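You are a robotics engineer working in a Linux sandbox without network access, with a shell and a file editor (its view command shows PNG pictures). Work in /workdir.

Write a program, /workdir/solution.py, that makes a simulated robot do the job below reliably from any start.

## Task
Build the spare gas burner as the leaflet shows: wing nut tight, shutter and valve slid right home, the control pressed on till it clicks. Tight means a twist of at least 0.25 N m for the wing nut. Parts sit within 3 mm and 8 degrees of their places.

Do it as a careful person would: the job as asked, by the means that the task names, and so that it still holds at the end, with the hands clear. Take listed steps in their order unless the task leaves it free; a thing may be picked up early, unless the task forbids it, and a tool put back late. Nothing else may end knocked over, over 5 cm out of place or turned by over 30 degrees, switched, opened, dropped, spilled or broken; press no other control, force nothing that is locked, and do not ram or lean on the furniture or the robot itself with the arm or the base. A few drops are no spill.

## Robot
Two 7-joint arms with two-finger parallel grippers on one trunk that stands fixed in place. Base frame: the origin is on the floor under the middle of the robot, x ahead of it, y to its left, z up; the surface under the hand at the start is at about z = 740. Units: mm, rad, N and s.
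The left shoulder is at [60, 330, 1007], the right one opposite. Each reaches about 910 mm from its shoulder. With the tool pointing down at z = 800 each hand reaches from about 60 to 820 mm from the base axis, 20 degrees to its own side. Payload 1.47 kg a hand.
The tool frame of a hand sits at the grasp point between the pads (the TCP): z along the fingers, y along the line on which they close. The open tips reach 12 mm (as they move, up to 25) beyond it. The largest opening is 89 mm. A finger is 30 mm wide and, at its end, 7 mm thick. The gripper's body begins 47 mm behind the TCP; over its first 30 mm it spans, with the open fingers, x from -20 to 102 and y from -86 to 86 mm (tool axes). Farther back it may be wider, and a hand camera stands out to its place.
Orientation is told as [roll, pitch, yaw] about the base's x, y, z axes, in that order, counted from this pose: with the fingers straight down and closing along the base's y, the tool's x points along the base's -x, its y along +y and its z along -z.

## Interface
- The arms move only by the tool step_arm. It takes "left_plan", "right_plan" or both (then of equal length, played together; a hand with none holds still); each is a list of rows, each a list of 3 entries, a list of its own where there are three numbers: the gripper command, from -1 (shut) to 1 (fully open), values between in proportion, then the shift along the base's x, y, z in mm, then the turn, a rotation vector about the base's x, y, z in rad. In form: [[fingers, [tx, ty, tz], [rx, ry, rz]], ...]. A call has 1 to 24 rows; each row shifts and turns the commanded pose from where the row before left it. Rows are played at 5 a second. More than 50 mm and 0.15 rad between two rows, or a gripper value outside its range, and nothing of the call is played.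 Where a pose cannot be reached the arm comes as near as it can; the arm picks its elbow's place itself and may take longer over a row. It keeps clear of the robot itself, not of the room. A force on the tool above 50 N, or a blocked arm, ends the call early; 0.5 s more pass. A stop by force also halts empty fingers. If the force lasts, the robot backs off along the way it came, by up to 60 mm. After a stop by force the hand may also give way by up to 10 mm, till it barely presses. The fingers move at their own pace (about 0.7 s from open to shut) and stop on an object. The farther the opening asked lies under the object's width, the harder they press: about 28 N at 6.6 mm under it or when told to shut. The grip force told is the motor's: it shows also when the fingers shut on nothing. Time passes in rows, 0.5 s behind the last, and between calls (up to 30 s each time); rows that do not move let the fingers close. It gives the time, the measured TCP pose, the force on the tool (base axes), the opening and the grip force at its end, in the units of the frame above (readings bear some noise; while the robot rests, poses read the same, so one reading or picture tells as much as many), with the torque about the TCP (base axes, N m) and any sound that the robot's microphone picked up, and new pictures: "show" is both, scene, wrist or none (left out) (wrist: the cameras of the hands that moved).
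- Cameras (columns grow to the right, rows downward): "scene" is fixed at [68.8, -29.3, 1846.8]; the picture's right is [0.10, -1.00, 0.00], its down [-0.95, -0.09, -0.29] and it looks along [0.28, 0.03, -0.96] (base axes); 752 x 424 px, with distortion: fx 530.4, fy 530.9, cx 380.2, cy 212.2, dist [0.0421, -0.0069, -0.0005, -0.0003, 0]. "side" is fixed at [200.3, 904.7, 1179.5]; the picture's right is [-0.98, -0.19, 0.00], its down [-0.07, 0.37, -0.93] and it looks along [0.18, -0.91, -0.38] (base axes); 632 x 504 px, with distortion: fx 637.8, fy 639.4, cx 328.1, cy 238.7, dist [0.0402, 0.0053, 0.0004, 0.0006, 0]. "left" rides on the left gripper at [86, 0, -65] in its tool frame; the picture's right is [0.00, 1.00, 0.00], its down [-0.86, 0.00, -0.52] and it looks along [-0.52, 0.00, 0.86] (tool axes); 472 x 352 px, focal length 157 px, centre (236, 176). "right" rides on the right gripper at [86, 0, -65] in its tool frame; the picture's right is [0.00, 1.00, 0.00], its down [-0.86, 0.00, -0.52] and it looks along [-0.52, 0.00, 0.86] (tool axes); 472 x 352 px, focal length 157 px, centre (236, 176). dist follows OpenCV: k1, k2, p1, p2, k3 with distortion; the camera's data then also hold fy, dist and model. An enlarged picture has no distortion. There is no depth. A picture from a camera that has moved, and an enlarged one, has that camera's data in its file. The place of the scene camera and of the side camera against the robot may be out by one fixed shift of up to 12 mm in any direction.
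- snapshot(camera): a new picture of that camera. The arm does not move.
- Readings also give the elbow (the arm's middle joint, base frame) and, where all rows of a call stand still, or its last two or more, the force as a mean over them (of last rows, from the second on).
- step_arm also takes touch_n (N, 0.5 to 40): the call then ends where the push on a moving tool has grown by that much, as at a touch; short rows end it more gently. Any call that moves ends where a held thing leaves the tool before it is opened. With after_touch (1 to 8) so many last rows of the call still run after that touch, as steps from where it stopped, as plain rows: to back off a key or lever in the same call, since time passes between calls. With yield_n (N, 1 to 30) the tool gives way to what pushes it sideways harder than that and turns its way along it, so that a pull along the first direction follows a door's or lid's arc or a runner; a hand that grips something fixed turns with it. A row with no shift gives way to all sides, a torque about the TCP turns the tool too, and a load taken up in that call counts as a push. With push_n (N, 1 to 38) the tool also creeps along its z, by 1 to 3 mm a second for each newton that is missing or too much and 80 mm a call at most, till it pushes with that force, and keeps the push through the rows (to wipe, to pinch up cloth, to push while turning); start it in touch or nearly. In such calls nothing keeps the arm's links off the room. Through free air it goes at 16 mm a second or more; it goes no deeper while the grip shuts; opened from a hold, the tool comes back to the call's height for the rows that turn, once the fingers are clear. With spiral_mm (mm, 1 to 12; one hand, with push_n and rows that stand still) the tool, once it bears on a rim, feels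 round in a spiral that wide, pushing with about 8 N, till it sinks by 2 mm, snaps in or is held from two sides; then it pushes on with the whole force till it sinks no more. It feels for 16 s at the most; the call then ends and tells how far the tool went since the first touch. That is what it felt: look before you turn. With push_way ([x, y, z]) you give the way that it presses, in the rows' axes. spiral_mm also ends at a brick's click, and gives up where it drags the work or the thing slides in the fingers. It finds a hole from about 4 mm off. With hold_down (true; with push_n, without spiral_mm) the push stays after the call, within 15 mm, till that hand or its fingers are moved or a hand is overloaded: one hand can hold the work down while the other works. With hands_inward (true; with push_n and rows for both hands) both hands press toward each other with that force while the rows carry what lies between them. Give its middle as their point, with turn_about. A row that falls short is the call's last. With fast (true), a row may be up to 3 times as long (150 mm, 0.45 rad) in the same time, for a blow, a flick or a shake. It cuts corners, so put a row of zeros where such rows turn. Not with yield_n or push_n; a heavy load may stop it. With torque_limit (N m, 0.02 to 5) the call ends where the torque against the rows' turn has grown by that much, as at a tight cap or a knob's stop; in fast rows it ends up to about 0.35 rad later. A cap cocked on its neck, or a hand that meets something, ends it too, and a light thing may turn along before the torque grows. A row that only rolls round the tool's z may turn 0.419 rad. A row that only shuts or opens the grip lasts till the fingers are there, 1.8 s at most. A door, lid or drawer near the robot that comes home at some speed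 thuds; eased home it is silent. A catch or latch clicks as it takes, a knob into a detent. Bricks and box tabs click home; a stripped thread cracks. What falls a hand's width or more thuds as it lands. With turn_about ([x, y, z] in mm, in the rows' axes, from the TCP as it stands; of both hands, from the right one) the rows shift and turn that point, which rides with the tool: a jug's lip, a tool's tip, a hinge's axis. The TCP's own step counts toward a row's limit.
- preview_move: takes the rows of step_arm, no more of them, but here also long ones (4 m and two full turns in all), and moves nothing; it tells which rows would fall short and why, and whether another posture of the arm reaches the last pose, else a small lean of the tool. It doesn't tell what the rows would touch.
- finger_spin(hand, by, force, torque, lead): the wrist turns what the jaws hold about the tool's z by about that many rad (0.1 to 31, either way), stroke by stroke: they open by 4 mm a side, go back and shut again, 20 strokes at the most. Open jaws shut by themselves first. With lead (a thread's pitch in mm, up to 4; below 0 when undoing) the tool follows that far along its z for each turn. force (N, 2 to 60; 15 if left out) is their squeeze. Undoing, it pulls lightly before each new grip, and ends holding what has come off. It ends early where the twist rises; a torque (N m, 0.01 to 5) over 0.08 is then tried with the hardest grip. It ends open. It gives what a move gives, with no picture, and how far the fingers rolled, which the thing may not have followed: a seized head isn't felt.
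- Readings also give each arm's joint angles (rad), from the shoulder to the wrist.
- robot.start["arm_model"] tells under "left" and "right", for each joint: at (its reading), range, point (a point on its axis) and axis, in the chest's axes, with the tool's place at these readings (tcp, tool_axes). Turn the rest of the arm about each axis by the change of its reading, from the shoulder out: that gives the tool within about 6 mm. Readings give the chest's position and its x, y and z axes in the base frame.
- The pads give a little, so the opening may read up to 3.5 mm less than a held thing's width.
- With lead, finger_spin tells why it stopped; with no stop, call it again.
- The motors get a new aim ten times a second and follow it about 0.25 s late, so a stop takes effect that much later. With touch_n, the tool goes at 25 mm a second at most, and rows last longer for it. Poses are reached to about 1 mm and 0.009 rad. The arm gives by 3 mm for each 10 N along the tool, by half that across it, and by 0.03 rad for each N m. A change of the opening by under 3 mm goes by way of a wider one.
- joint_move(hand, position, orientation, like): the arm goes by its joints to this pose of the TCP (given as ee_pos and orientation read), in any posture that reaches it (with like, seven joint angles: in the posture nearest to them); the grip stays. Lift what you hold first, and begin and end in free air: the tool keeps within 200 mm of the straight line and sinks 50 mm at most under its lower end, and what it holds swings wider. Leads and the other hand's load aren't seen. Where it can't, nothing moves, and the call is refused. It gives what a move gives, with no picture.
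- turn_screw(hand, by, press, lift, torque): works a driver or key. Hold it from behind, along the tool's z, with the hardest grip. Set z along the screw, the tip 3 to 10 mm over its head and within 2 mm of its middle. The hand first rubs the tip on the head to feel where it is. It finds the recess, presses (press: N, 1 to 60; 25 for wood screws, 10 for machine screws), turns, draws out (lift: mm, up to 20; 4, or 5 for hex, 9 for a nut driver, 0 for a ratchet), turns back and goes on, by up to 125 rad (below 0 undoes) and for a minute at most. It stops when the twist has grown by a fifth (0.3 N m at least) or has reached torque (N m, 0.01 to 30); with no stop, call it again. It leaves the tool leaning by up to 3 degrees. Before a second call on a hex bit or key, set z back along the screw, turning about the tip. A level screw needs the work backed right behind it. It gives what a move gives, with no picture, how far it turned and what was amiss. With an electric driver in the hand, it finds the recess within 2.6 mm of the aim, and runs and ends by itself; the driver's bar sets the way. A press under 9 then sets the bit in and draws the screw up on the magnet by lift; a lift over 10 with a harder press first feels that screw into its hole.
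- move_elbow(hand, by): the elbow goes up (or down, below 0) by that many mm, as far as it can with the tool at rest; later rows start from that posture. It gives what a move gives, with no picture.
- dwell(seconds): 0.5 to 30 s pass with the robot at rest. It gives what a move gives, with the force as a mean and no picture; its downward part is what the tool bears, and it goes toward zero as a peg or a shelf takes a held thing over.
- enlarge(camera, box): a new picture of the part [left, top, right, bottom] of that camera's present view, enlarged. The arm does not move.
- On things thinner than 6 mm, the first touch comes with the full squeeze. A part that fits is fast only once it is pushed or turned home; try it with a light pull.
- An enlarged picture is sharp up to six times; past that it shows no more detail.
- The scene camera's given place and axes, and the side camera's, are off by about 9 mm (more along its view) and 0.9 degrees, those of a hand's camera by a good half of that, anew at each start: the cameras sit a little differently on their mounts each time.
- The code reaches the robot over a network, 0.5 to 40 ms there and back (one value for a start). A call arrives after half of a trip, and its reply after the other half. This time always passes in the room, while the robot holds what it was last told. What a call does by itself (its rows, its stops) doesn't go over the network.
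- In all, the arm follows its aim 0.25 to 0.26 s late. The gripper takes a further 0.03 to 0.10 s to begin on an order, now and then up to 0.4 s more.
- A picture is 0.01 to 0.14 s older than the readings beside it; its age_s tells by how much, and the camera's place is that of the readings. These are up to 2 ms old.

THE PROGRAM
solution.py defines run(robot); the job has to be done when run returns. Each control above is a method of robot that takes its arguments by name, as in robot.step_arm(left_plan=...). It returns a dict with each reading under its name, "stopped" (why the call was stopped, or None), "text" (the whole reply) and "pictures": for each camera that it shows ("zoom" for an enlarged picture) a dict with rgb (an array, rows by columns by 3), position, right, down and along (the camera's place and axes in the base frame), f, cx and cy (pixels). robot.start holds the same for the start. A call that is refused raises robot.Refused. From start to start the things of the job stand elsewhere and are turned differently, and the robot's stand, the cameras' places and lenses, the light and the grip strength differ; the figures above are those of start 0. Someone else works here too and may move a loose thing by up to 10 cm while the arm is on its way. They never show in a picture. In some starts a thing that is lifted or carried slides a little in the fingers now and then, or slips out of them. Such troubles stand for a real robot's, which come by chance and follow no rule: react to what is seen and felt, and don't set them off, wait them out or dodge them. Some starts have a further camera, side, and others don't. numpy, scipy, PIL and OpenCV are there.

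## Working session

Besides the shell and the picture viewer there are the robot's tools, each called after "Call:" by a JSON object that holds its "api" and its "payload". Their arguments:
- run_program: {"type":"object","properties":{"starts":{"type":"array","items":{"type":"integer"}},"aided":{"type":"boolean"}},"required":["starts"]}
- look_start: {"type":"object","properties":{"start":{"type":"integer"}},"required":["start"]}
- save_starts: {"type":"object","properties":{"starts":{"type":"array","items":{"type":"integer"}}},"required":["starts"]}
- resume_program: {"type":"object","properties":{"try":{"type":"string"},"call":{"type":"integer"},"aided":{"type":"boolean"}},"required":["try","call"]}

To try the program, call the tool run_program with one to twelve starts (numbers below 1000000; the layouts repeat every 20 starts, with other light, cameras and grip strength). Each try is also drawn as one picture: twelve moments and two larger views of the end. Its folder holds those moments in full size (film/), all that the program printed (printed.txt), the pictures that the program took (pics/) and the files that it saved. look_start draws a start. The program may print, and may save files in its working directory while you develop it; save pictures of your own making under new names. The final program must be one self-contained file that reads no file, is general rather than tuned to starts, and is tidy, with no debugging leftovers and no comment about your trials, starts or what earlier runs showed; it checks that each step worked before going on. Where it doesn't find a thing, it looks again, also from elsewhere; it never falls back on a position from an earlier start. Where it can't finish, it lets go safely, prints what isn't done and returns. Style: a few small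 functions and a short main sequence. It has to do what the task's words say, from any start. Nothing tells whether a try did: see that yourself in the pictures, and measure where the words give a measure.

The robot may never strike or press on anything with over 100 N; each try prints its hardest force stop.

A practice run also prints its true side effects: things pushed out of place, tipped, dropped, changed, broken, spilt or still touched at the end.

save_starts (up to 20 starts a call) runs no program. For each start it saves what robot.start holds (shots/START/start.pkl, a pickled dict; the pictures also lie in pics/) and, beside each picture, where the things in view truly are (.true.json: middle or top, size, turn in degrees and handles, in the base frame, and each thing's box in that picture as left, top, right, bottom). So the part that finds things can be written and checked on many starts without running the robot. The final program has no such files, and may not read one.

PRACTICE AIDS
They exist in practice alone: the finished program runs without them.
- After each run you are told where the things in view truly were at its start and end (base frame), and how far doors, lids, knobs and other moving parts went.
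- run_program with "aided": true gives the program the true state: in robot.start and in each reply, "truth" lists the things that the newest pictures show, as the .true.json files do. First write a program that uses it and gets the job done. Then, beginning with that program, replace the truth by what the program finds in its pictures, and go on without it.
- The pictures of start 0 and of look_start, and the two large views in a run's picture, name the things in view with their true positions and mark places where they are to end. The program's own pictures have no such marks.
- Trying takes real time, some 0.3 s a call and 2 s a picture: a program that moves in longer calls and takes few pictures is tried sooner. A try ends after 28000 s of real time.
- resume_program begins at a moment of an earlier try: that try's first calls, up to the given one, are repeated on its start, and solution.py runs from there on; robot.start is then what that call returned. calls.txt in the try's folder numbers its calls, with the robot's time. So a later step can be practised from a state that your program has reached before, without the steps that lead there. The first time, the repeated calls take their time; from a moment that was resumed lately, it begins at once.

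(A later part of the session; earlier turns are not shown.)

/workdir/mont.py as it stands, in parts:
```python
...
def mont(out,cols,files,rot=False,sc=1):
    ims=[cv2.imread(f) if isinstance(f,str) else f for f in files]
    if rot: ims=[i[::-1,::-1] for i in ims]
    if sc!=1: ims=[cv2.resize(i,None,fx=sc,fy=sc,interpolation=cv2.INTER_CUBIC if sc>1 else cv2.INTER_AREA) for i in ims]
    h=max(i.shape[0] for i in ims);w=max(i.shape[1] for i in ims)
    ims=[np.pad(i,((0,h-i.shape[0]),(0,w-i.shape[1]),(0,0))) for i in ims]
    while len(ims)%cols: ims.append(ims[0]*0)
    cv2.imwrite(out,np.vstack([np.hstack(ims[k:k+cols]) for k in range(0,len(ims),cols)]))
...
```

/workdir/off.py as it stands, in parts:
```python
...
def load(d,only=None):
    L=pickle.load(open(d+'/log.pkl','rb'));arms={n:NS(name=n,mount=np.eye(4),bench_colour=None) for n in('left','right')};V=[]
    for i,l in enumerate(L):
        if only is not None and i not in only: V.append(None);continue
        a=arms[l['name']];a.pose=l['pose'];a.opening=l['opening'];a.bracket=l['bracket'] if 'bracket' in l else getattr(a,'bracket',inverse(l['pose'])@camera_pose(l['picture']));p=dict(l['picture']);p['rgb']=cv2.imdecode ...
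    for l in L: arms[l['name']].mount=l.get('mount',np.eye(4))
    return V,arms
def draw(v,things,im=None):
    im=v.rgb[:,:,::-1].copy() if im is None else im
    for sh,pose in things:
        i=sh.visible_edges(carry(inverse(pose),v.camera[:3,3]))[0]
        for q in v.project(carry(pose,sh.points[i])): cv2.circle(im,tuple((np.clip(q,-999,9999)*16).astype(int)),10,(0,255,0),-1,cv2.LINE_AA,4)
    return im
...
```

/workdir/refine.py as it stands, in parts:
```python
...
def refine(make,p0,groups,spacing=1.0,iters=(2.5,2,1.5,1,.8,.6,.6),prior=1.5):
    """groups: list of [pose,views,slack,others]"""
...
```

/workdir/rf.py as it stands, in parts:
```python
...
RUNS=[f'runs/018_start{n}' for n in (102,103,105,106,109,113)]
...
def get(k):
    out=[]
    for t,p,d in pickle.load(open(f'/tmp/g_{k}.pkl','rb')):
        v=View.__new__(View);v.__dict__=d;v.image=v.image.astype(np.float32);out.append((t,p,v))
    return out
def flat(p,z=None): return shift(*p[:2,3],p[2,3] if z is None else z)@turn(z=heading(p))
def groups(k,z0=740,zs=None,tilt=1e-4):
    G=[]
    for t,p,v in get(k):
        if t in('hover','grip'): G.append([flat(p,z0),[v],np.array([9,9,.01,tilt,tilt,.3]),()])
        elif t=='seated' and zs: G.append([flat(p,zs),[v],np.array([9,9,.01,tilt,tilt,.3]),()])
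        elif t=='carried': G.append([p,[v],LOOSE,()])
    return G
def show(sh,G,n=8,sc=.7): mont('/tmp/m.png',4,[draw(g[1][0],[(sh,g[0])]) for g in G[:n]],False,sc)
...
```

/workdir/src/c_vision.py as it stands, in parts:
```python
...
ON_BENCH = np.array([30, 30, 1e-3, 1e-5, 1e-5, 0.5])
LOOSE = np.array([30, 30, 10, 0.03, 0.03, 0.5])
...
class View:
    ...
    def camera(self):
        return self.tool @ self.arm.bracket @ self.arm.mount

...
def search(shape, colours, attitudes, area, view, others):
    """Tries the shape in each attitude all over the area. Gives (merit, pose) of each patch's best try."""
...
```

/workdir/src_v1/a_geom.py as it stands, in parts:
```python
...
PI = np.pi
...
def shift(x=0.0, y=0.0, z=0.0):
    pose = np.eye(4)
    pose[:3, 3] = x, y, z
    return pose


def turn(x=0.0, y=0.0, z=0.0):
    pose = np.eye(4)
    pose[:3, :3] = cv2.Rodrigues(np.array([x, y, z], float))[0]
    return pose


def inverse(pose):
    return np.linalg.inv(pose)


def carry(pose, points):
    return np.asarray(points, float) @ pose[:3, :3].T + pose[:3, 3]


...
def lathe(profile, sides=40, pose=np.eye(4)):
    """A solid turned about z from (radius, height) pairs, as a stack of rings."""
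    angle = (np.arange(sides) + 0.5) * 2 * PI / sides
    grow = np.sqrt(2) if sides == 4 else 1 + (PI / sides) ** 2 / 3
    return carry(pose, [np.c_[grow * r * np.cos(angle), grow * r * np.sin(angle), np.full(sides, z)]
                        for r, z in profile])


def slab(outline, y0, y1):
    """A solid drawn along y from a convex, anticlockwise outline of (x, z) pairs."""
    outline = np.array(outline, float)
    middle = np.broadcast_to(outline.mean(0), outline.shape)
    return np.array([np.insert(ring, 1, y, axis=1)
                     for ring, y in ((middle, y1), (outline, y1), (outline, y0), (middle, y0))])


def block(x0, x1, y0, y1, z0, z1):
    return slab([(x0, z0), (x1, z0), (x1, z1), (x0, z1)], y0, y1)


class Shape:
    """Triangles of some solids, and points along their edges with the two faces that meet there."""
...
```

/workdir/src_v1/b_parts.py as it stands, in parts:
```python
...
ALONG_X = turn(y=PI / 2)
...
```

View /tmp/m.png

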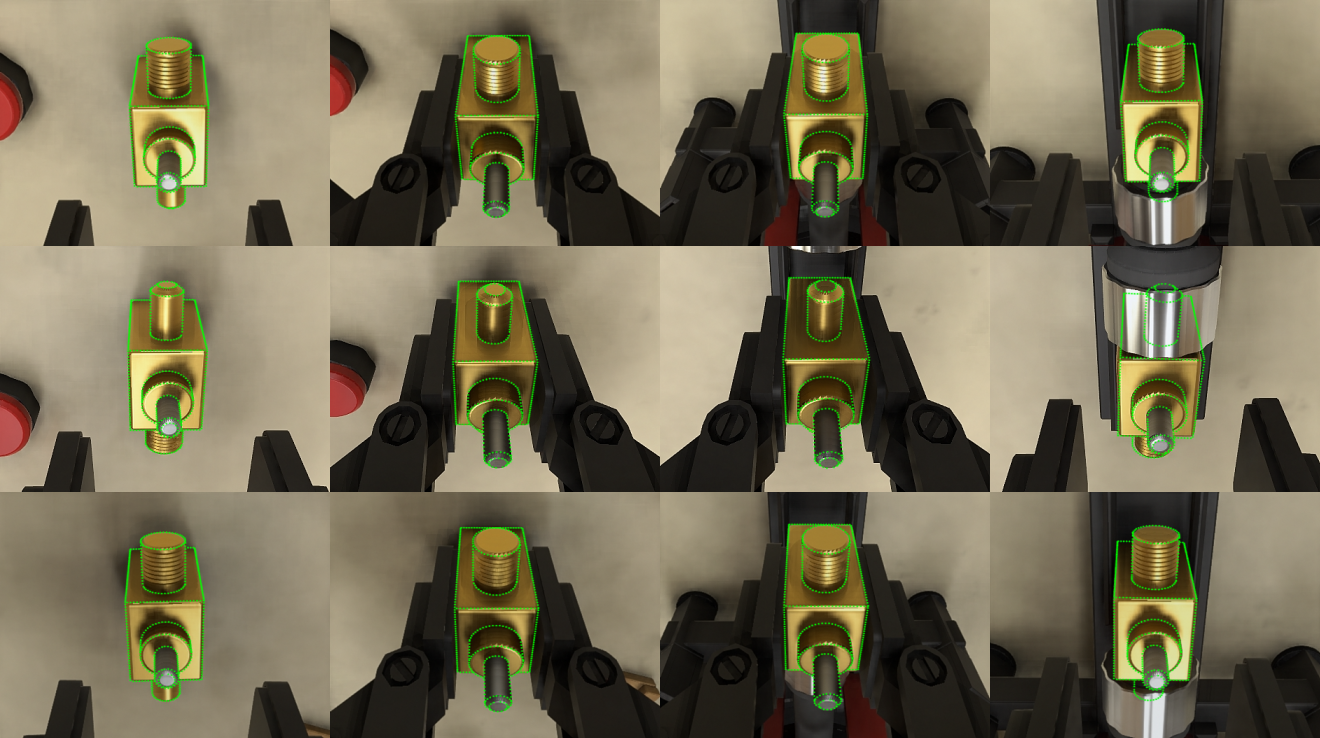

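```bash
cd /workdir && cat > t_c.py <<'E'
from rf import *
ims=[]
def do(k,make,p0,G,sp=1.0):
    print(k,end=' ');sh=refine(make,p0,G,sp);ims.extend(draw(g[1][0],[(sh,g[0])]) for g in (G[1],G[3]))
    return G
def casting(p): return [lathe([(4.9,p.z0),(p.R,p.z0),(p.R,p.z1),(p.r,p.z1),(p.r,p.zf),(4.9,p.zf)]),lathe([(0,36),(p.t,36),(p.t,p.x0),(p.c,p.x1),(p.c,p.x2),(p.m,p.x2),(p.m,p.x3),(0,p.x3)],24,shift(z=p.az)@ALONG_X),block(92.7,104.3,-7.2,7.2,0,17)]
do('casting',casting,dict(z0=13.5,R=38,z1=38.9,r=32,zf=16.9,t=10.5,x0=104.8,c=15,x1=109.6,x2=113.4,m=11.9,x3=134.7,az=26.7),groups('casting',zs=783),2)
do('shutter',lambda p:[lathe([(p.r,-p.l),(p.R,-p.l),(p.R,p.l),(p.r,p.l)],32,ALONG_X)],dict(r=13.6,R=16.2,l=9.9),groups('shutter',761.3,808))
do('control',lambda p:[lathe([(0,0),(p.R,0),(p.R,p.h),(p.r,p.h),(p.r,p.h1),(p.r2,p.h2),(0,p.h2)],32)],dict(R=15.8,h=11.5,r=15,h1=15.7,r2=12.8,h2=17.7),groups('control',740,827.3))
do('cap',lambda p:[lathe([(p.i,0),(p.R,0),(p.R,p.h),(p.b,p.h1),(p.b,p.h2),(p.i,p.h2)])],dict(i=4.9,R=41.2,h=3,b=13.6,h1=3.9,h2=13.5),groups('cap',740,833.3))
do('ring',lambda p:[lathe([(p.i,0),(31,0),(31,p.h),(p.R,p.h),(p.R,p.h1),(p.i,p.h1)])],dict(i=27.3,h=5.7,R=39.9,h1=17.3),groups('flame ring',740,816))
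do('pan',lambda p:[lathe([(p.i,0),(p.r0,0),(p.R,p.h),(p.r,p.h),(p.r1,p.f),(p.i,p.f)],48)],dict(i=5,r0=59,R=62.4,h=13.7,r=59.2,r1=56.7,f=2.6),groups('drip pan',740,780),2)
def shield(p):
    angle=np.radians(np.r_[np.linspace(p.a,360-p.a,46),360.01-p.a,360,359.99+p.a]);low,top=np.r_[np.zeros(46),np.full(3,p.n)],np.full(49,p.h)
    return [np.array([np.c_[r*np.cos(angle),r*np.sin(angle),z] for r,z in((p.r,low),(p.R,low),(p.R,top),(p.r,top))])]
do('shield',shield,dict(a=13.2,n=45.6,h=59.8,r=72.3,R=75.2),groups('wind shield',740,780),3)
def nut(p):
    W=slab([(6.8,3),(p.a,p.az),(p.b,p.bz),(p.c,p.cz),(p.d,p.dz),(6.8,10.3)],-p.t,p.t);return [lathe([(p.i,0),(p.R,0),(p.R,p.h),(p.i,p.h)],24),W,carry(turn(z=PI),W)]
do('nut',nut,dict(a=14.2,az=3.5,b=19.5,bz=12.1,c=17.6,cz=19,d=12.5,dz=18.7,t=1.8,i=4.6,R=8.1,h=10.4),groups('wing nut',740,846.7),.6)
G=[]
for t,p,v in get('pot support'):
    if carry(inverse(p),v.camera[:3,3])[0]<-50: continue
    G.append([p,[v],LOOSE,()] if t=='carried' else [shift(z=(781 if t=='seated' else 747)-p[2,3])@p,[v],np.array([9,9,.01,.02,.02,.3]),()])
do('support',lambda p:[block(-p.a,p.a,-p.b,p.b,0,p.k),slab([(-p.l,p.t),(-p.a,p.k),(p.a,p.k),(p.a,p.h),(-p.l,p.h)],-p.b,p.b)],dict(a=5.9,b=5.9,k=73.6,l=57.6,t=84.3,h=93),G,1.5)
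mont('/tmp/m.png',6,ims,False,.5)
E
python t_c.py
```

```text
casting z0=13.54(0.15) R=38.02(0.03) z1=39.06(0.07) r=31.83(0.03) zf=17.06(0.09) t=10.37(0.02) x0=104.32(0.08) c=14.84(0.03) x1=109.42(0.08) x2=113.61(0.08) m=11.74(0.03) x3=135.21(0.09) az=26.68(0.08) 0.8
shutter r=13.76(0.02) R=16.28(0.01) l=9.89(0.02) 0.79
control R=15.60(0.02) h=12.62(0.26) r=15.17(0.02) h1=15.57(0.06) r2=12.97(0.02) h2=18.14(0.06) 0.93
cap i=4.93(0.02) R=41.72(0.02) h=2.02(0.06) b=14.17(0.02) h1=3.17(0.11) h2=12.56(0.05) 0.79
ring i=27.39(0.01) h=5.79(0.05) R=40.03(0.01) h1=17.09(0.02) 0.95
pan i=4.76(0.03) r0=53.87(0.07) R=60.52(0.03) h=18.28(0.06) r=57.46(0.03) r1=54.84(0.03) f=7.57(0.07) 0.86
shield a=13.13(0.02) n=45.54(0.04) h=60.17(0.02) r=72.56(0.01) R=75.58(0.01) 0.87
nut a=13.30(0.69) az=2.55(0.87) b=19.12(0.22) bz=10.71(0.37) c=17.43(0.06) cz=18.06(0.08) d=12.05(0.06) dz=18.53(0.08) t=1.88(0.01) i=4.63(0.02) R=8.18(0.01) h=10.34(0.05) 0.85
support a=6.05(0.02) b=5.91(0.02) k=74.77(0.14) l=57.23(0.08) t=85.18(0.15) h=94.24(0.12) 0.73
```

View /tmp/m.png

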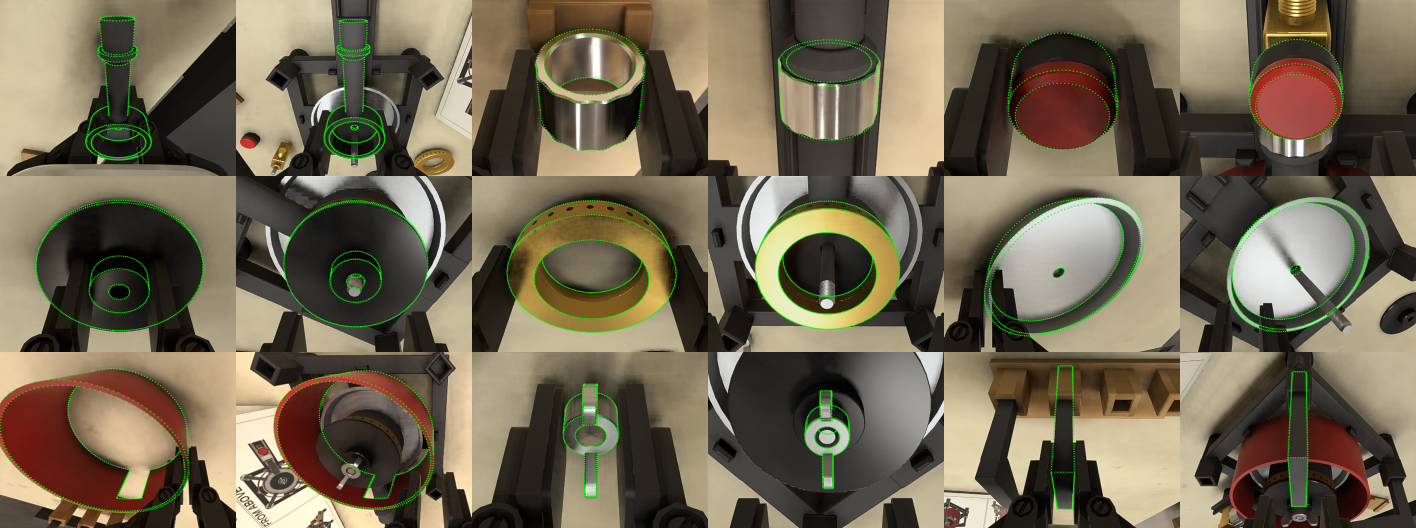

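```bash
cd /workdir && cat > t_c.py <<'E'
from rf import *
for k in('drip pan','wind shield'):
  for t,p,v in get(k):
    if t in('grip','carried'): h=inverse(v.tool)@p;print(k[:4],t[:4],np.degrees(np.arcsin(h[:2,2])).round(1),end='; ')
  print()
for t in json.load(open(glob.glob('/workdir/shots/0/pics/*scene.true.json')[0]))['things']: print(t['name'],t['size'],t['foot_top_z'],end='; ')
G=[]
for t,p,v in get('pot support'):
    if carry(inverse(p),v.camera[:3,3])[0]<-50: continue
    G.append([p,[v],LOOSE,()] if t=='carried' else [shift(z=(780 if t=='seated' else 746)-p[2,3])@p,[v],np.array([9,9,.01,.02,.02,.3]),[(Shape([block(-10,10,-10,10,0,30)]),p)]])
refine(lambda p:[block(-p.a,p.a,-p.b,p.b,p.f,p.k),slab([(-p.l,p.t),(-p.a,p.k),(p.a,p.k),(p.a,p.h),(-p.l,p.h2)],-p.b,p.b)],dict(f=0,a=6,b=5.9,k=75.5,l=57.6,t=86,h=95,h2=95),G,1.5)
def stand(p):
    s=[block(-p.e,p.L,-p.w,p.w,p.u,p.t),block(-p.w,p.w,-p.e,p.e,p.u,p.t),lathe([(0,40),(3.9,40),(3.9,p.s-2.9),(3,p.s),(0,p.s)],16),block(131.5,135,-12,12,40,47.6)]
    for k in range(4):
        so=turn(z=PI/4+k*PI/2)@shift(p.R);s+=[carry(turn(z=k*PI/2),block(p.i,p.e,-80,80,p.lo,p.t)),lathe([(0,3),(p.o,3),(p.o,p.h),(p.n,p.h),(p.n,40),(0,40)],4,so),lathe([(0,0),(13.8,0),(13.8,3),(0,3)],14,so)]
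    for side in(1,-1): s+=[block(135.2,p.L,p.ry*side-p.rw,p.ry*side+p.rw,40,p.rh),block(91.4,105.2,10.8*side-2.1,10.8*side+2.1,40,49.8)]
    return s
G=[]
for d in RUNS[:5]:
    V,_=load(d,range(6,14));N=[n for n in pickle.load(open(d+'/notes.pkl','rb')) if len(n[3])==4 and n[0]=='stand']
    G+=[[n[1],[V[i] for i in n[3]],ON_BENCH,()] for n in N[:2]]
refine(stand,dict(e=89.7,L=195.2,w=21.8,u=36,t=40,s=116.3,R=112,i=72.8,lo=22.8,o=10.2,h=69.4,n=7.2,ry=14.8,rw=2.1,rh=47.7),G,3,(1.5,1,.8,.6))
E
python t_c.py
```

```text
drip grip [-0.  13.1]; drip carr [-0. 13.]; drip grip [ -0.2 -13.4]; drip carr [ -0.2 -13.2]; drip grip [  0.4 -13.1]; drip carr [ -0.6 -14.5]; drip grip [ 0.2 13.4]; drip carr [ 0.2 13.3]; drip grip [  0.  -12.9]; drip carr [ -0.  -12.9]; drip grip [-0.2 13.5]; drip carr [-0.2 13.4]; 
wind grip [ 0. -0.]; wind carr [ 0.  -0.9]; wind grip [-0.3 -0.1]; wind carr [-0.3  1.3]; wind grip [0.1 0.3]; wind carr [0.2 1. ]; wind grip [ 0. -0.]; wind carr [0.  1.3]; wind grip [ 0.4 -0.2]; wind grip [ 0.4 -0. ]; wind carr [0.5 0.9]; wind grip [-0.1 -0.2]; wind carr [-0.  -1.2]; 
burner stand [289.0, 187.0, 116.0] [740.0, 856.0]; drip pan [124.0, 124.0, 14.0] [740.0, 754.0]; burner casting [173.0, 76.0, 41.0] [740.0, 781.0]; flame ring [80.0, 80.0, 17.0] [740.0, 757.0]; burner cap [82.0, 82.0, 14.0] [740.0, 753.0]; wind shield [150.0, 150.0, 60.0] [740.0, 800.0]; gas valve [61.0, 24.0, 59.0] [740.0, 799.0]; air shutter [33.0, 33.0, 20.0] [745.0, 778.0]; pot support [64.0, 12.0, 92.0] [746.0, 840.0]; pot support [64.0, 12.0, 92.0] [746.0, 840.0]; pot support [64.0, 12.0, 92.0] [746.0, 840.0]; pot support [64.0, 12.0, 92.0] [746.0, 840.0]; wing nut [39.0, 17.0, 19.0] [740.0, 759.0]; gas control [32.0, 32.0, 18.0] [740.0, 758.0]; shutter rest [40.0, 40.0, 10.0] [740.0, 750.0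]; support holder [170.0, 70.0, 40.0] [740.0, 780.0]; f=2.68(0.69) a=6.45(0.02) b=5.80(0.02) k=77.49(0.28) l=57.24(0.12) t=83.63(0.28) h=97.44(0.22) h2=93.51(0.23) 0.83
e=89.73(0.01) L=195.14(0.04) w=21.92(0.01) u=35.58(0.08) t=39.94(0.02) s=116.61(0.11) R=111.94(0.01) i=72.63(0.01) lo=23.37(0.04) o=10.12(0.01) h=69.53(0.03) n=7.11(0.02) ry=14.80(0.01) rw=2.61(0.01) rh=46.85(0.09) 0.64
```

```bash
cd /workdir && cat > t_c.py <<'E'
from rf import *
G=[]
for t,p,v in get('pot support'):
    c=carry(inverse(p),v.camera[:3,3])
    if c[0]<-50: continue
    G.append([p,[v],LOOSE,()] if t=='carried' else [shift(z=(782 if t=='seated' else 748)-p[2,3])@p,[v],np.array([9,9,.01,.005,.005,.3]),[(Shape([block(-10,10,-10,10,0,30)]),p)]])
    if t in('seated','hover'): top=carry(p,(0,0,90));q=flat(G[-1][0])@turn(y=-.03);G[-1][0]=shift(*(top-carry(q,(0,0,90)))[:2])@q;G[-1][2][3:5]=1e-3
    G[-1].append(abs(c[1]))
G=[g[:4] for g in sorted(G,key=lambda g:-(g[4]>40))]
sh=refine(lambda p:[block(-p.a,p.a,-p.b,p.b,p.f,p.k),slab([(-p.l1,p.t),(-p.a,p.k),(p.a,p.k),(p.a,p.h),(-p.l,p.h2)],-p.b,p.b)],dict(f=0,a=6,b=5.9,k=73,l=57.6,l1=57.6,t=84,h=92,h2=92),G,1.5)
show(sh,G[:4]+G[-4:],8,.8)
E
python t_c.py
```

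```text
Traceback (most recent call last):
  File "/workdir/t_c.py", line 9, in <module>
    G=[g[:4] for g in sorted(G,key=lambda g:-(g[4]>40))]
                      ~~~~~~^^^^^^^^^^^^^^^^^^^^^^^^^^^
  File "/workdir/t_c.py", line 9, in <lambda>
    G=[g[:4] for g in sorted(G,key=lambda g:-(g[4]>40))]
                                            ^^^^^^^^^^
TypeError: The numpy boolean negative, the `-` operator, is not supported, use the `~` operator or the logical_not function instead.
```

View /tmp/m.png

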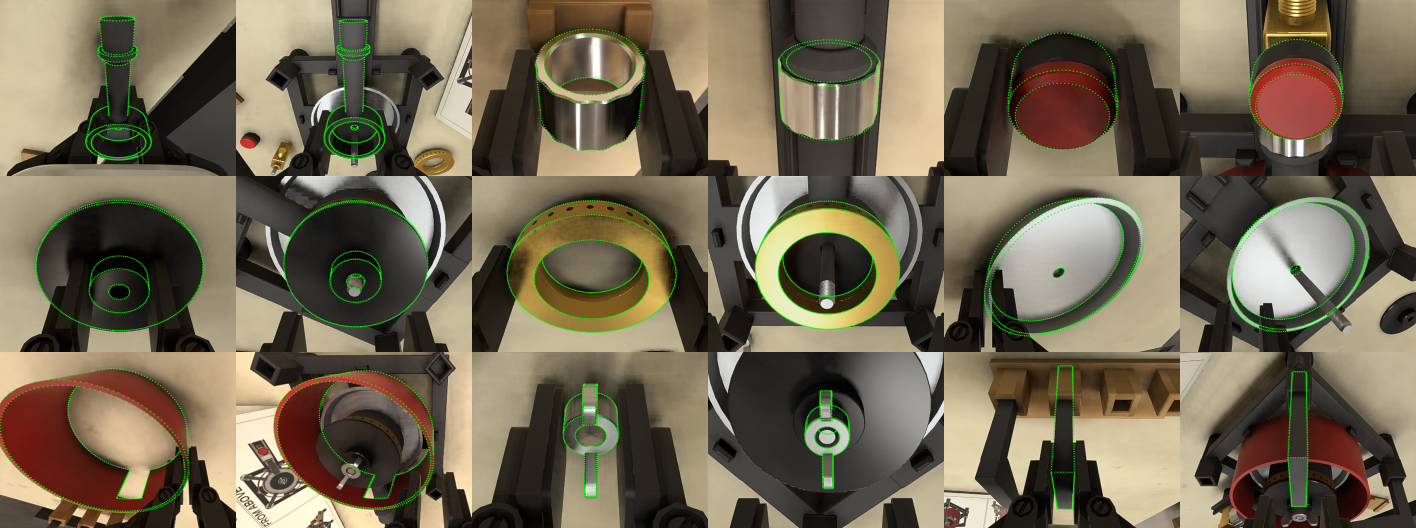

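```bash
cd /workdir && sed -i 's/-(g\[4\]>40)/g[4]<40/' t_c.py && python t_c.py
```

```text
f=-0.49(0.60) a=6.06(0.02) b=5.97(0.02) k=73.42(0.21) l=57.60(0.10) l1=57.35(0.14) t=83.12(0.20) h=93.00(0.17) h2=92.31(0.17) 0.85
```

View /tmp/m.png

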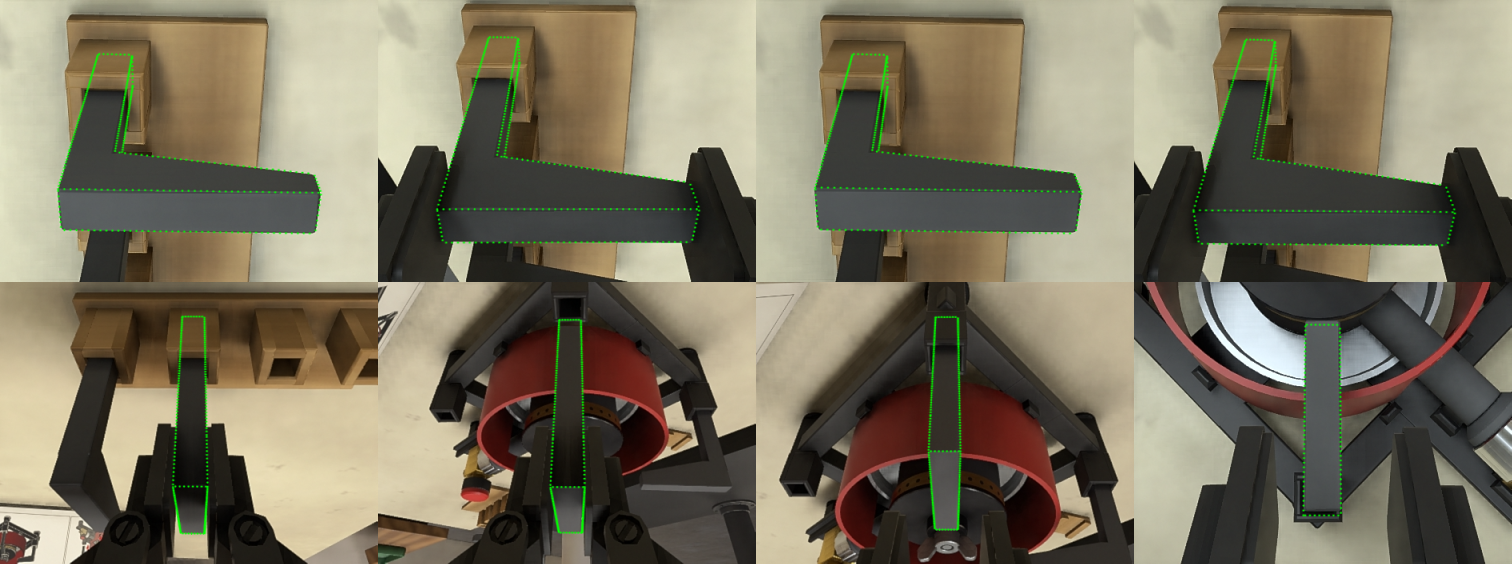

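```bash
cd /workdir && cat > st.py <<'E'
import glob,sys,re,collections
P=collections.defaultdict(list);S=[]
for d in sorted(glob.glob(f'runs/{sys.argv[1]}*')):
    n=[];L=open(d+'/notes.txt').readlines()
    for i,l in enumerate(L):
        w=l.split()
        if len(w)<3: continue
        if w[2]=='after': v=[float(x) for x in re.findall(r'-?\d+\.\d',l.split('after')[1])];n.append('%.0f'%(v[0]**2+v[1]**2+v[2]**2)**.5)
        if w[2]=='seated': P[l.split('seated ')[1].split(' [')[0]].append('/'.join(n[:-1]) or '.');n=[]
        if w[2]=='fit' and ('carried' in L[i-1] or ' grip ' in L[i-1]):
            v=[float(x) for x in re.findall(r'-?\d+\.\d+',l.split('moved')[1])];sc=float(re.search(r'\] (\d\.\d\d)',l)[1])
            if max(map(abs,v))>4 or sc<.55: S.append(d.split('start')[1]+' '+L[i-1].split()[2]+' '+re.sub(r' \[\S+ \S+ \S+\] moved','',l.split('fit ')[1].strip()))
for k,v in P.items(): print(k,*v)
print(*S,sep='\n')
E
python st.py 018; grep -h "locate" runs/018_*/notes.txt | awk '$1>100' | cut -c1-100; grep -h "mount" runs/018_*/notes.txt | cut -d' ' -f4- | tr '\n' ' '
```

```text
drip pan . . 60 41 . 1 . . . 1
casting 5 1 . 1/3/3/3/4 . . . . 58 .
flame ring . . . . . 3/2 .
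cap 8 . 5 . . 8/7/8 .
wing nut . . . . . . .
wind shield . . . . . . .
shutter . . . . . . .
valve 1 1 1 1/12/14 0 1 1
control . . . . . . 6/11/9
pot support 1 . . . 6 . .
pot support 2 30/27/29/29 31 28 27 28/29/30/29/31/31 28/30/30/30/30
pot support 3 . . . 30 31/29/29/28/29/30/28/29/30/30/28/30 .
pot support 4 . 17/12/9 . . . 28/28/28
101 grip pot support 1 [94] 0.64 [-11.7 -3.9 2.7 | -2.0 6.5 0.6]
102 grip pot support 3 [111] 0.65 [-6.7 -0.1 3.0 | 0.1 0.9 0.4]
103 carried flame ring [31] 0.97 [-0.2 -0.1 -5.8 | 0.1 0.4 0.0]
103 carried pot support 4 [119] 0.84 [-18.4 -18.2 0.2 | -12.0 11.5 -0.6]
105 carried drip pan [16] 0.86 [0.4 0.2 -5.3 | -1.7 0.2 -0.0]
105 carried pot support 1 [95] 0.91 [-2.0 -5.2 1.2 | -4.2 1.7 1.5]
105 carried pot support 2 [102] 0.93 [2.9 0.9 -4.5 | 1.3 -2.2 -0.1]
106 carried pot support 3 [122] 0.93 [2.3 -6.5 -1.8 | -3.9 -1.0 -0.6]
109 grip pot support 1 [116] 0.88 [4.4 -8.1 -0.2 | -5.1 -2.7 -0.8]
109 carried pot support 1 [117] 0.89 [-4.9 -5.7 -1.2 | -4.6 4.0 1.2]
109 grip pot support 2 [123] 0.93 [4.0 -4.5 2.0 | -2.8 -2.0 0.2]
109 carried pot support 3 [137] 0.97 [-2.5 -4.4 0.8 | -2.4 1.8 0.2]
113 grip pot support 3 [115] 0.88 [1.0 -4.7 1.5 | -2.9 -0.1 -0.2]
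113 carried pot support 3 [116] 0.85 [-3.7 -4.7 0.5 | -3.2 2.8 0.5]
151 180.5 locate drip pan 0.97 0.81 [413.5 -302.8 740.0] -3
151 180.5 locate wing nut 0.77 0.48 [391.6 -224.6 740.0] 17
264 322.1 locate shutter rest 0.77 0.52 [449.9 -120.1 740.0] 90
264 322.1 locate wing nut 0.57 0.17 [351.2 133.9 740.0] 141
318 366.7 locate wing nut 0.69 0.48 [729.8 -174.0 740.0] 64
160 195.8 locate drip pan 0.97 0.89 [407.3 -303.0 740.0] 3
160 195.8 locate wing nut 0.76 0.56 [346.2 -173.5 740.0] 99
503 617.0 locate wind shield 0.94 0.68 [542.5 280.3 740.0] -65
right [-2.9 3.9 -4.2 | 0.6 -0.3 -0.1] left [-3.3 -2.5 -15.2 | -0.4 -0.1 0.2]   stop: stopped in row 2 (right hand): the torque grew by the amount asked; the commanded pose is now the measured one   stop: stopped in row 2 (right hand): the torque grew by the amount asked; the commanded pose is now the measured one  try: work.mount(step) "solution.py", line 960, in mount right [1.6 0.8 -7.8 | 0.1 -0.5 0.1] left [-2.7 0.2 -0.7 | -0.2 -0.4 -0.1]   stop: stopped in row 2 (right hand): the torque grew by the amount asked; the commanded pose is now the measured one   stop: stopped in row 1 (right hand): the torque grew by the amount asked; the commanded pose is now the measured one right [-6.5 3.4 5.9 | 0.3 -0.3 0.4] left [-0.8 0.7 -14.4 | 0.1 -0.5 -0.1]   stop: stopped in row 3 (right hand): the torque grew by the amount asked; the commanded pose is now the measured one   stop: stopped in row 2 (right hand): the torque grew by the amount asked; the commanded pose is now the measured one right [0.8 -3.4 -0.2 | -0.6 -0.1 0.4] left [-2.0 1.9 -7.4 | -0.2 0.2 0.2]  try: work.mount(step) "solution.py", line 960, in mount right [-2.1 1.8 -8.0 | -0.5 -0.2 -0.2] left [-6.2 1.9 -5.2 | -0.5 0.6 -0.4]   stop: stopped in row 2 (right hand): the torque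 grew by the amount asked; the commanded pose is now the measured one   stop: stopped in row 2 (right hand): the torque grew by the amount asked; the commanded pose is now the measured one right [-5.9 -9.4 -5.8 | -0.0 0.3 -0.2] left [2.8 1.7 -5.7 | -0.3 -0.1 -0.3]   stop: stopped in row 3 (right hand): the torque grew by the amount asked; the commanded pose is now the measured one   stop: stopped in row 2 (right hand): the torque grew by the amount asked; the commanded pose is now the measured one right [-5.2 3.4 6.0 | -0.1 -0.3 0.1] left [-5.3 0.5 -8.7 | 0.0 0.3 0.2]  try: work.mount(step) "solution.py", line 960, in mount right [-2.5 1.9 11.4 | 0.5 0.1 -0.5] left [2.4 -3.5 -11.5 | -0.7 -0.0 -0.2]   stop: stopped in row 8 (left hand): the torque grew by the amount asked; the commanded pose is now the measured one   stop: stopped in row 2 (left hand): the torque grew by the amount asked; the commanded pose is now the measured one right [-0.3 0.3 9.5 | 0.1 0.1 0.0] left [2.5 0.3 1.9 | -0.6 0.3 0.4]   stop: stopped in row 8 (left hand): the torque grew by the amount asked; the commanded pose is now the measured one   stop: stopped in row 2 (left hand): the torque grew by the amount asked; the commanded pose is now the measured one right [-3.7 -1.2 6.3 | -0.2 -0.1 -0.1] left [-0.5 0.0 -9.4 | -0.0 -0.1 0.1]  try: work.mount(step) "solution.py", line 960, in mount 
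```

```bash
cd /workdir && cat > n.sh <<'E'
# n.sh run from to
grep -v "      err\|stop: stopped in row.*\(as much as was asked\|amount asked\)\|fit stand\|unsettled" runs/$1/notes.txt | awk "/$2/{f=1} f; /$3/{if(f)exit}" | cut -d' ' -f1,3- | sed 's/  */ /g' | cut -c1-${4:-130}
E
sh n.sh 018_start106 "plan casting" "seated"; sh n.sh 018_start113 "plan control" seated;  sh n.sh 018_start109 "plan cap" seated | grep -v "plan\|grip"
```

```text
124 plan casting right 0.22 21 0.00
128 fit casting [22] 0.91 [414.0 56.4 740.0] moved [-0.0 -0.1 -0.0 | 0.0 0.0 -0.1]
134 grip 20.90 [0.6 -0.5 0.0] [0.806, 0.346, -0.061, 2.189, 0.045, 0.606, -0.883]
135 fit casting [23] 0.88 [414.1 56.3 739.9] moved [-0.1 -0.0 0.0 | -0.4 0.0 0.0]
139 carried 20.90 [-0.2 0.3 -5.8] [0.569, 0.463, -0.119, 1.621, 0.07, 1.063, -1.169]
140 fit casting [24] 0.82 [582.2 -3.5 857.7] moved [0.1 -0.1 -0.1 | -0.0 -0.0 -0.1]
144 after [-0.3 -0.5 0.1 | 0.0 -0.3 0.1] [-0.7 -0.3 -5.7] True
145 fit casting [26] 0.83 [582.9 -2.6 782.8] moved [0.1 -0.0 -0.1 | -0.1 -0.1 -0.0]
149 fit casting [28] 0.83 [583.1 -2.8 782.8] moved [0.2 -0.1 -0.0 | 0.0 -0.0 0.0]
149 seated casting [-0.1 0.8 -0.2 | -0.1 -0.1 -0.1]
433 plan control left 0.03 31.20 0.00
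437 fit control [85] 0.99 [369.3 -172.4 740.0] moved [0.8 1.8 -0.0 | -0.0 -0.0 -0.0]
445 grip 31.10 [0.2 0.2 0.1] [0.983, 0.658, 0.042, 1.716, -0.04, 0.771, 0.016]
446 fit control [86] 0.95 [369.5 -172.5 741.0] moved [0.4 -0.4 1.5 | -0.1 -0.0 -0.0]
450 carried 31.10 [-0.3 0.4 -0.3] [0.504, 0.129, -0.127, 2.154, 0.03, 0.862, -1.213]
451 fit control [87] 0.89 [500.4 152.8 852.4] moved [-0.1 0.4 -0.3 | -0.0 -0.2 0.0]
455 after [-1.7 0.6 -6.0 | 0.5 0.2 -0.3] [-0.5 0.1 0.0] True
456 fit control [89] 0.94 [502.3 154.0 836.5] moved [0.0 1.9 2.5 | 13.0 0.4 -0.0]
461 after [-3.0 0.2 -10.9 | 0.2 0.8 -0.2] [0.4 -0.3 1.5] True
462 fit control [90] 0.92 [503.5 152.4 839.5] moved [-0.0 -0.1 0.6 | 1.9 -0.4 0.0]
469 after [-1.0 1.0 -8.5 | -0.0 -0.2 0.1] [-0.4 0.1 0.0] True
470 fit control [91] 0.97 [501.6 153.7 840.1] moved [0.1 2.1 3.6 | 25.2 -0.3 -0.1]
477 SOUND ['heard: snap']
477 after [-0.4 -1.2 1.6 | 0.3 0.3 0.1] [-4.9 4.1 15.3] False
478 fit control [92] 0.99 [501.1 153.9 826.9] moved [0.2 0.2 0.4 | 2.8 -0.9 0.0]
482 fit control [94] 0.97 [500.5 154.9 826.4] moved [-0.6 1.0 -0.5 | 1.2 -0.0 0.0]
482 seated control [1.7 -0.3 -1.6 | -1.2 -3.7 -0.0]
265 fit cap [45] 0.90 [533.2 -302.8 740.0] moved [-0.4 -0.3 0.0 | -0.0 0.0 -0.0]
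273 fit cap [46] 0.82 [533.4 -302.3 741.0] moved [-0.1 0.0 0.7 | 0.0 0.6 0.0]
277 carried 27.90 [-0.1 0.5 -2.4] [1.136, 0.546, -0.483, 1.559, 0.267, 1.096, -0.267]
278 fit cap [47] 0.78 [499.5 82.1 870.1] moved [-0.5 -0.2 -0.4 | -0.3 -0.1 -0.0]
282 after [-0.2 0.1 -7.9 | 0.1 0.0 -0.3] [-1.3 -1.1 -1.0] True
283 fit cap [49] 0.76 [499.9 82.2 841.4] moved [0.2 0.0 0.1 | -0.3 0.7 0.0]
285 after [-0.1 -0.3 -7.3 | -0.1 -0.0 -0.3] [0.5 -1.0 -1.9] True
286 fit cap [50] 0.79 [499.8 82.6 840.9] moved [0.1 -0.0 0.1 | -1.4 1.5 0.0]
289 after [-0.5 -0.1 -7.7 | 0.1 -0.2 0.1] [0.0 -0.1 -1.5] True
290 fit cap [51] 0.79 [500.0 82.3 841.2] moved [-0.1 -0.2 0.0 | -0.8 0.9 0.0]
292 after [0.5 -0.1 -0.3 | -0.2 -0.0 0.0] [0.7 -0.2 -0.8] True
293 fit cap [52] 0.86 [498.9 82.3 833.7] moved [-0.2 -0.1 -0.1 | -0.9 0.4 -0.0]
297 fit cap [54] 0.91 [498.6 82.2 833.1] moved [-0.2 -0.1 -0.6 | 0.0 -0.1 0.0]
297 seated cap [0.1 -0.6 -0.4 | -0.5 -0.6 -0.0]
```

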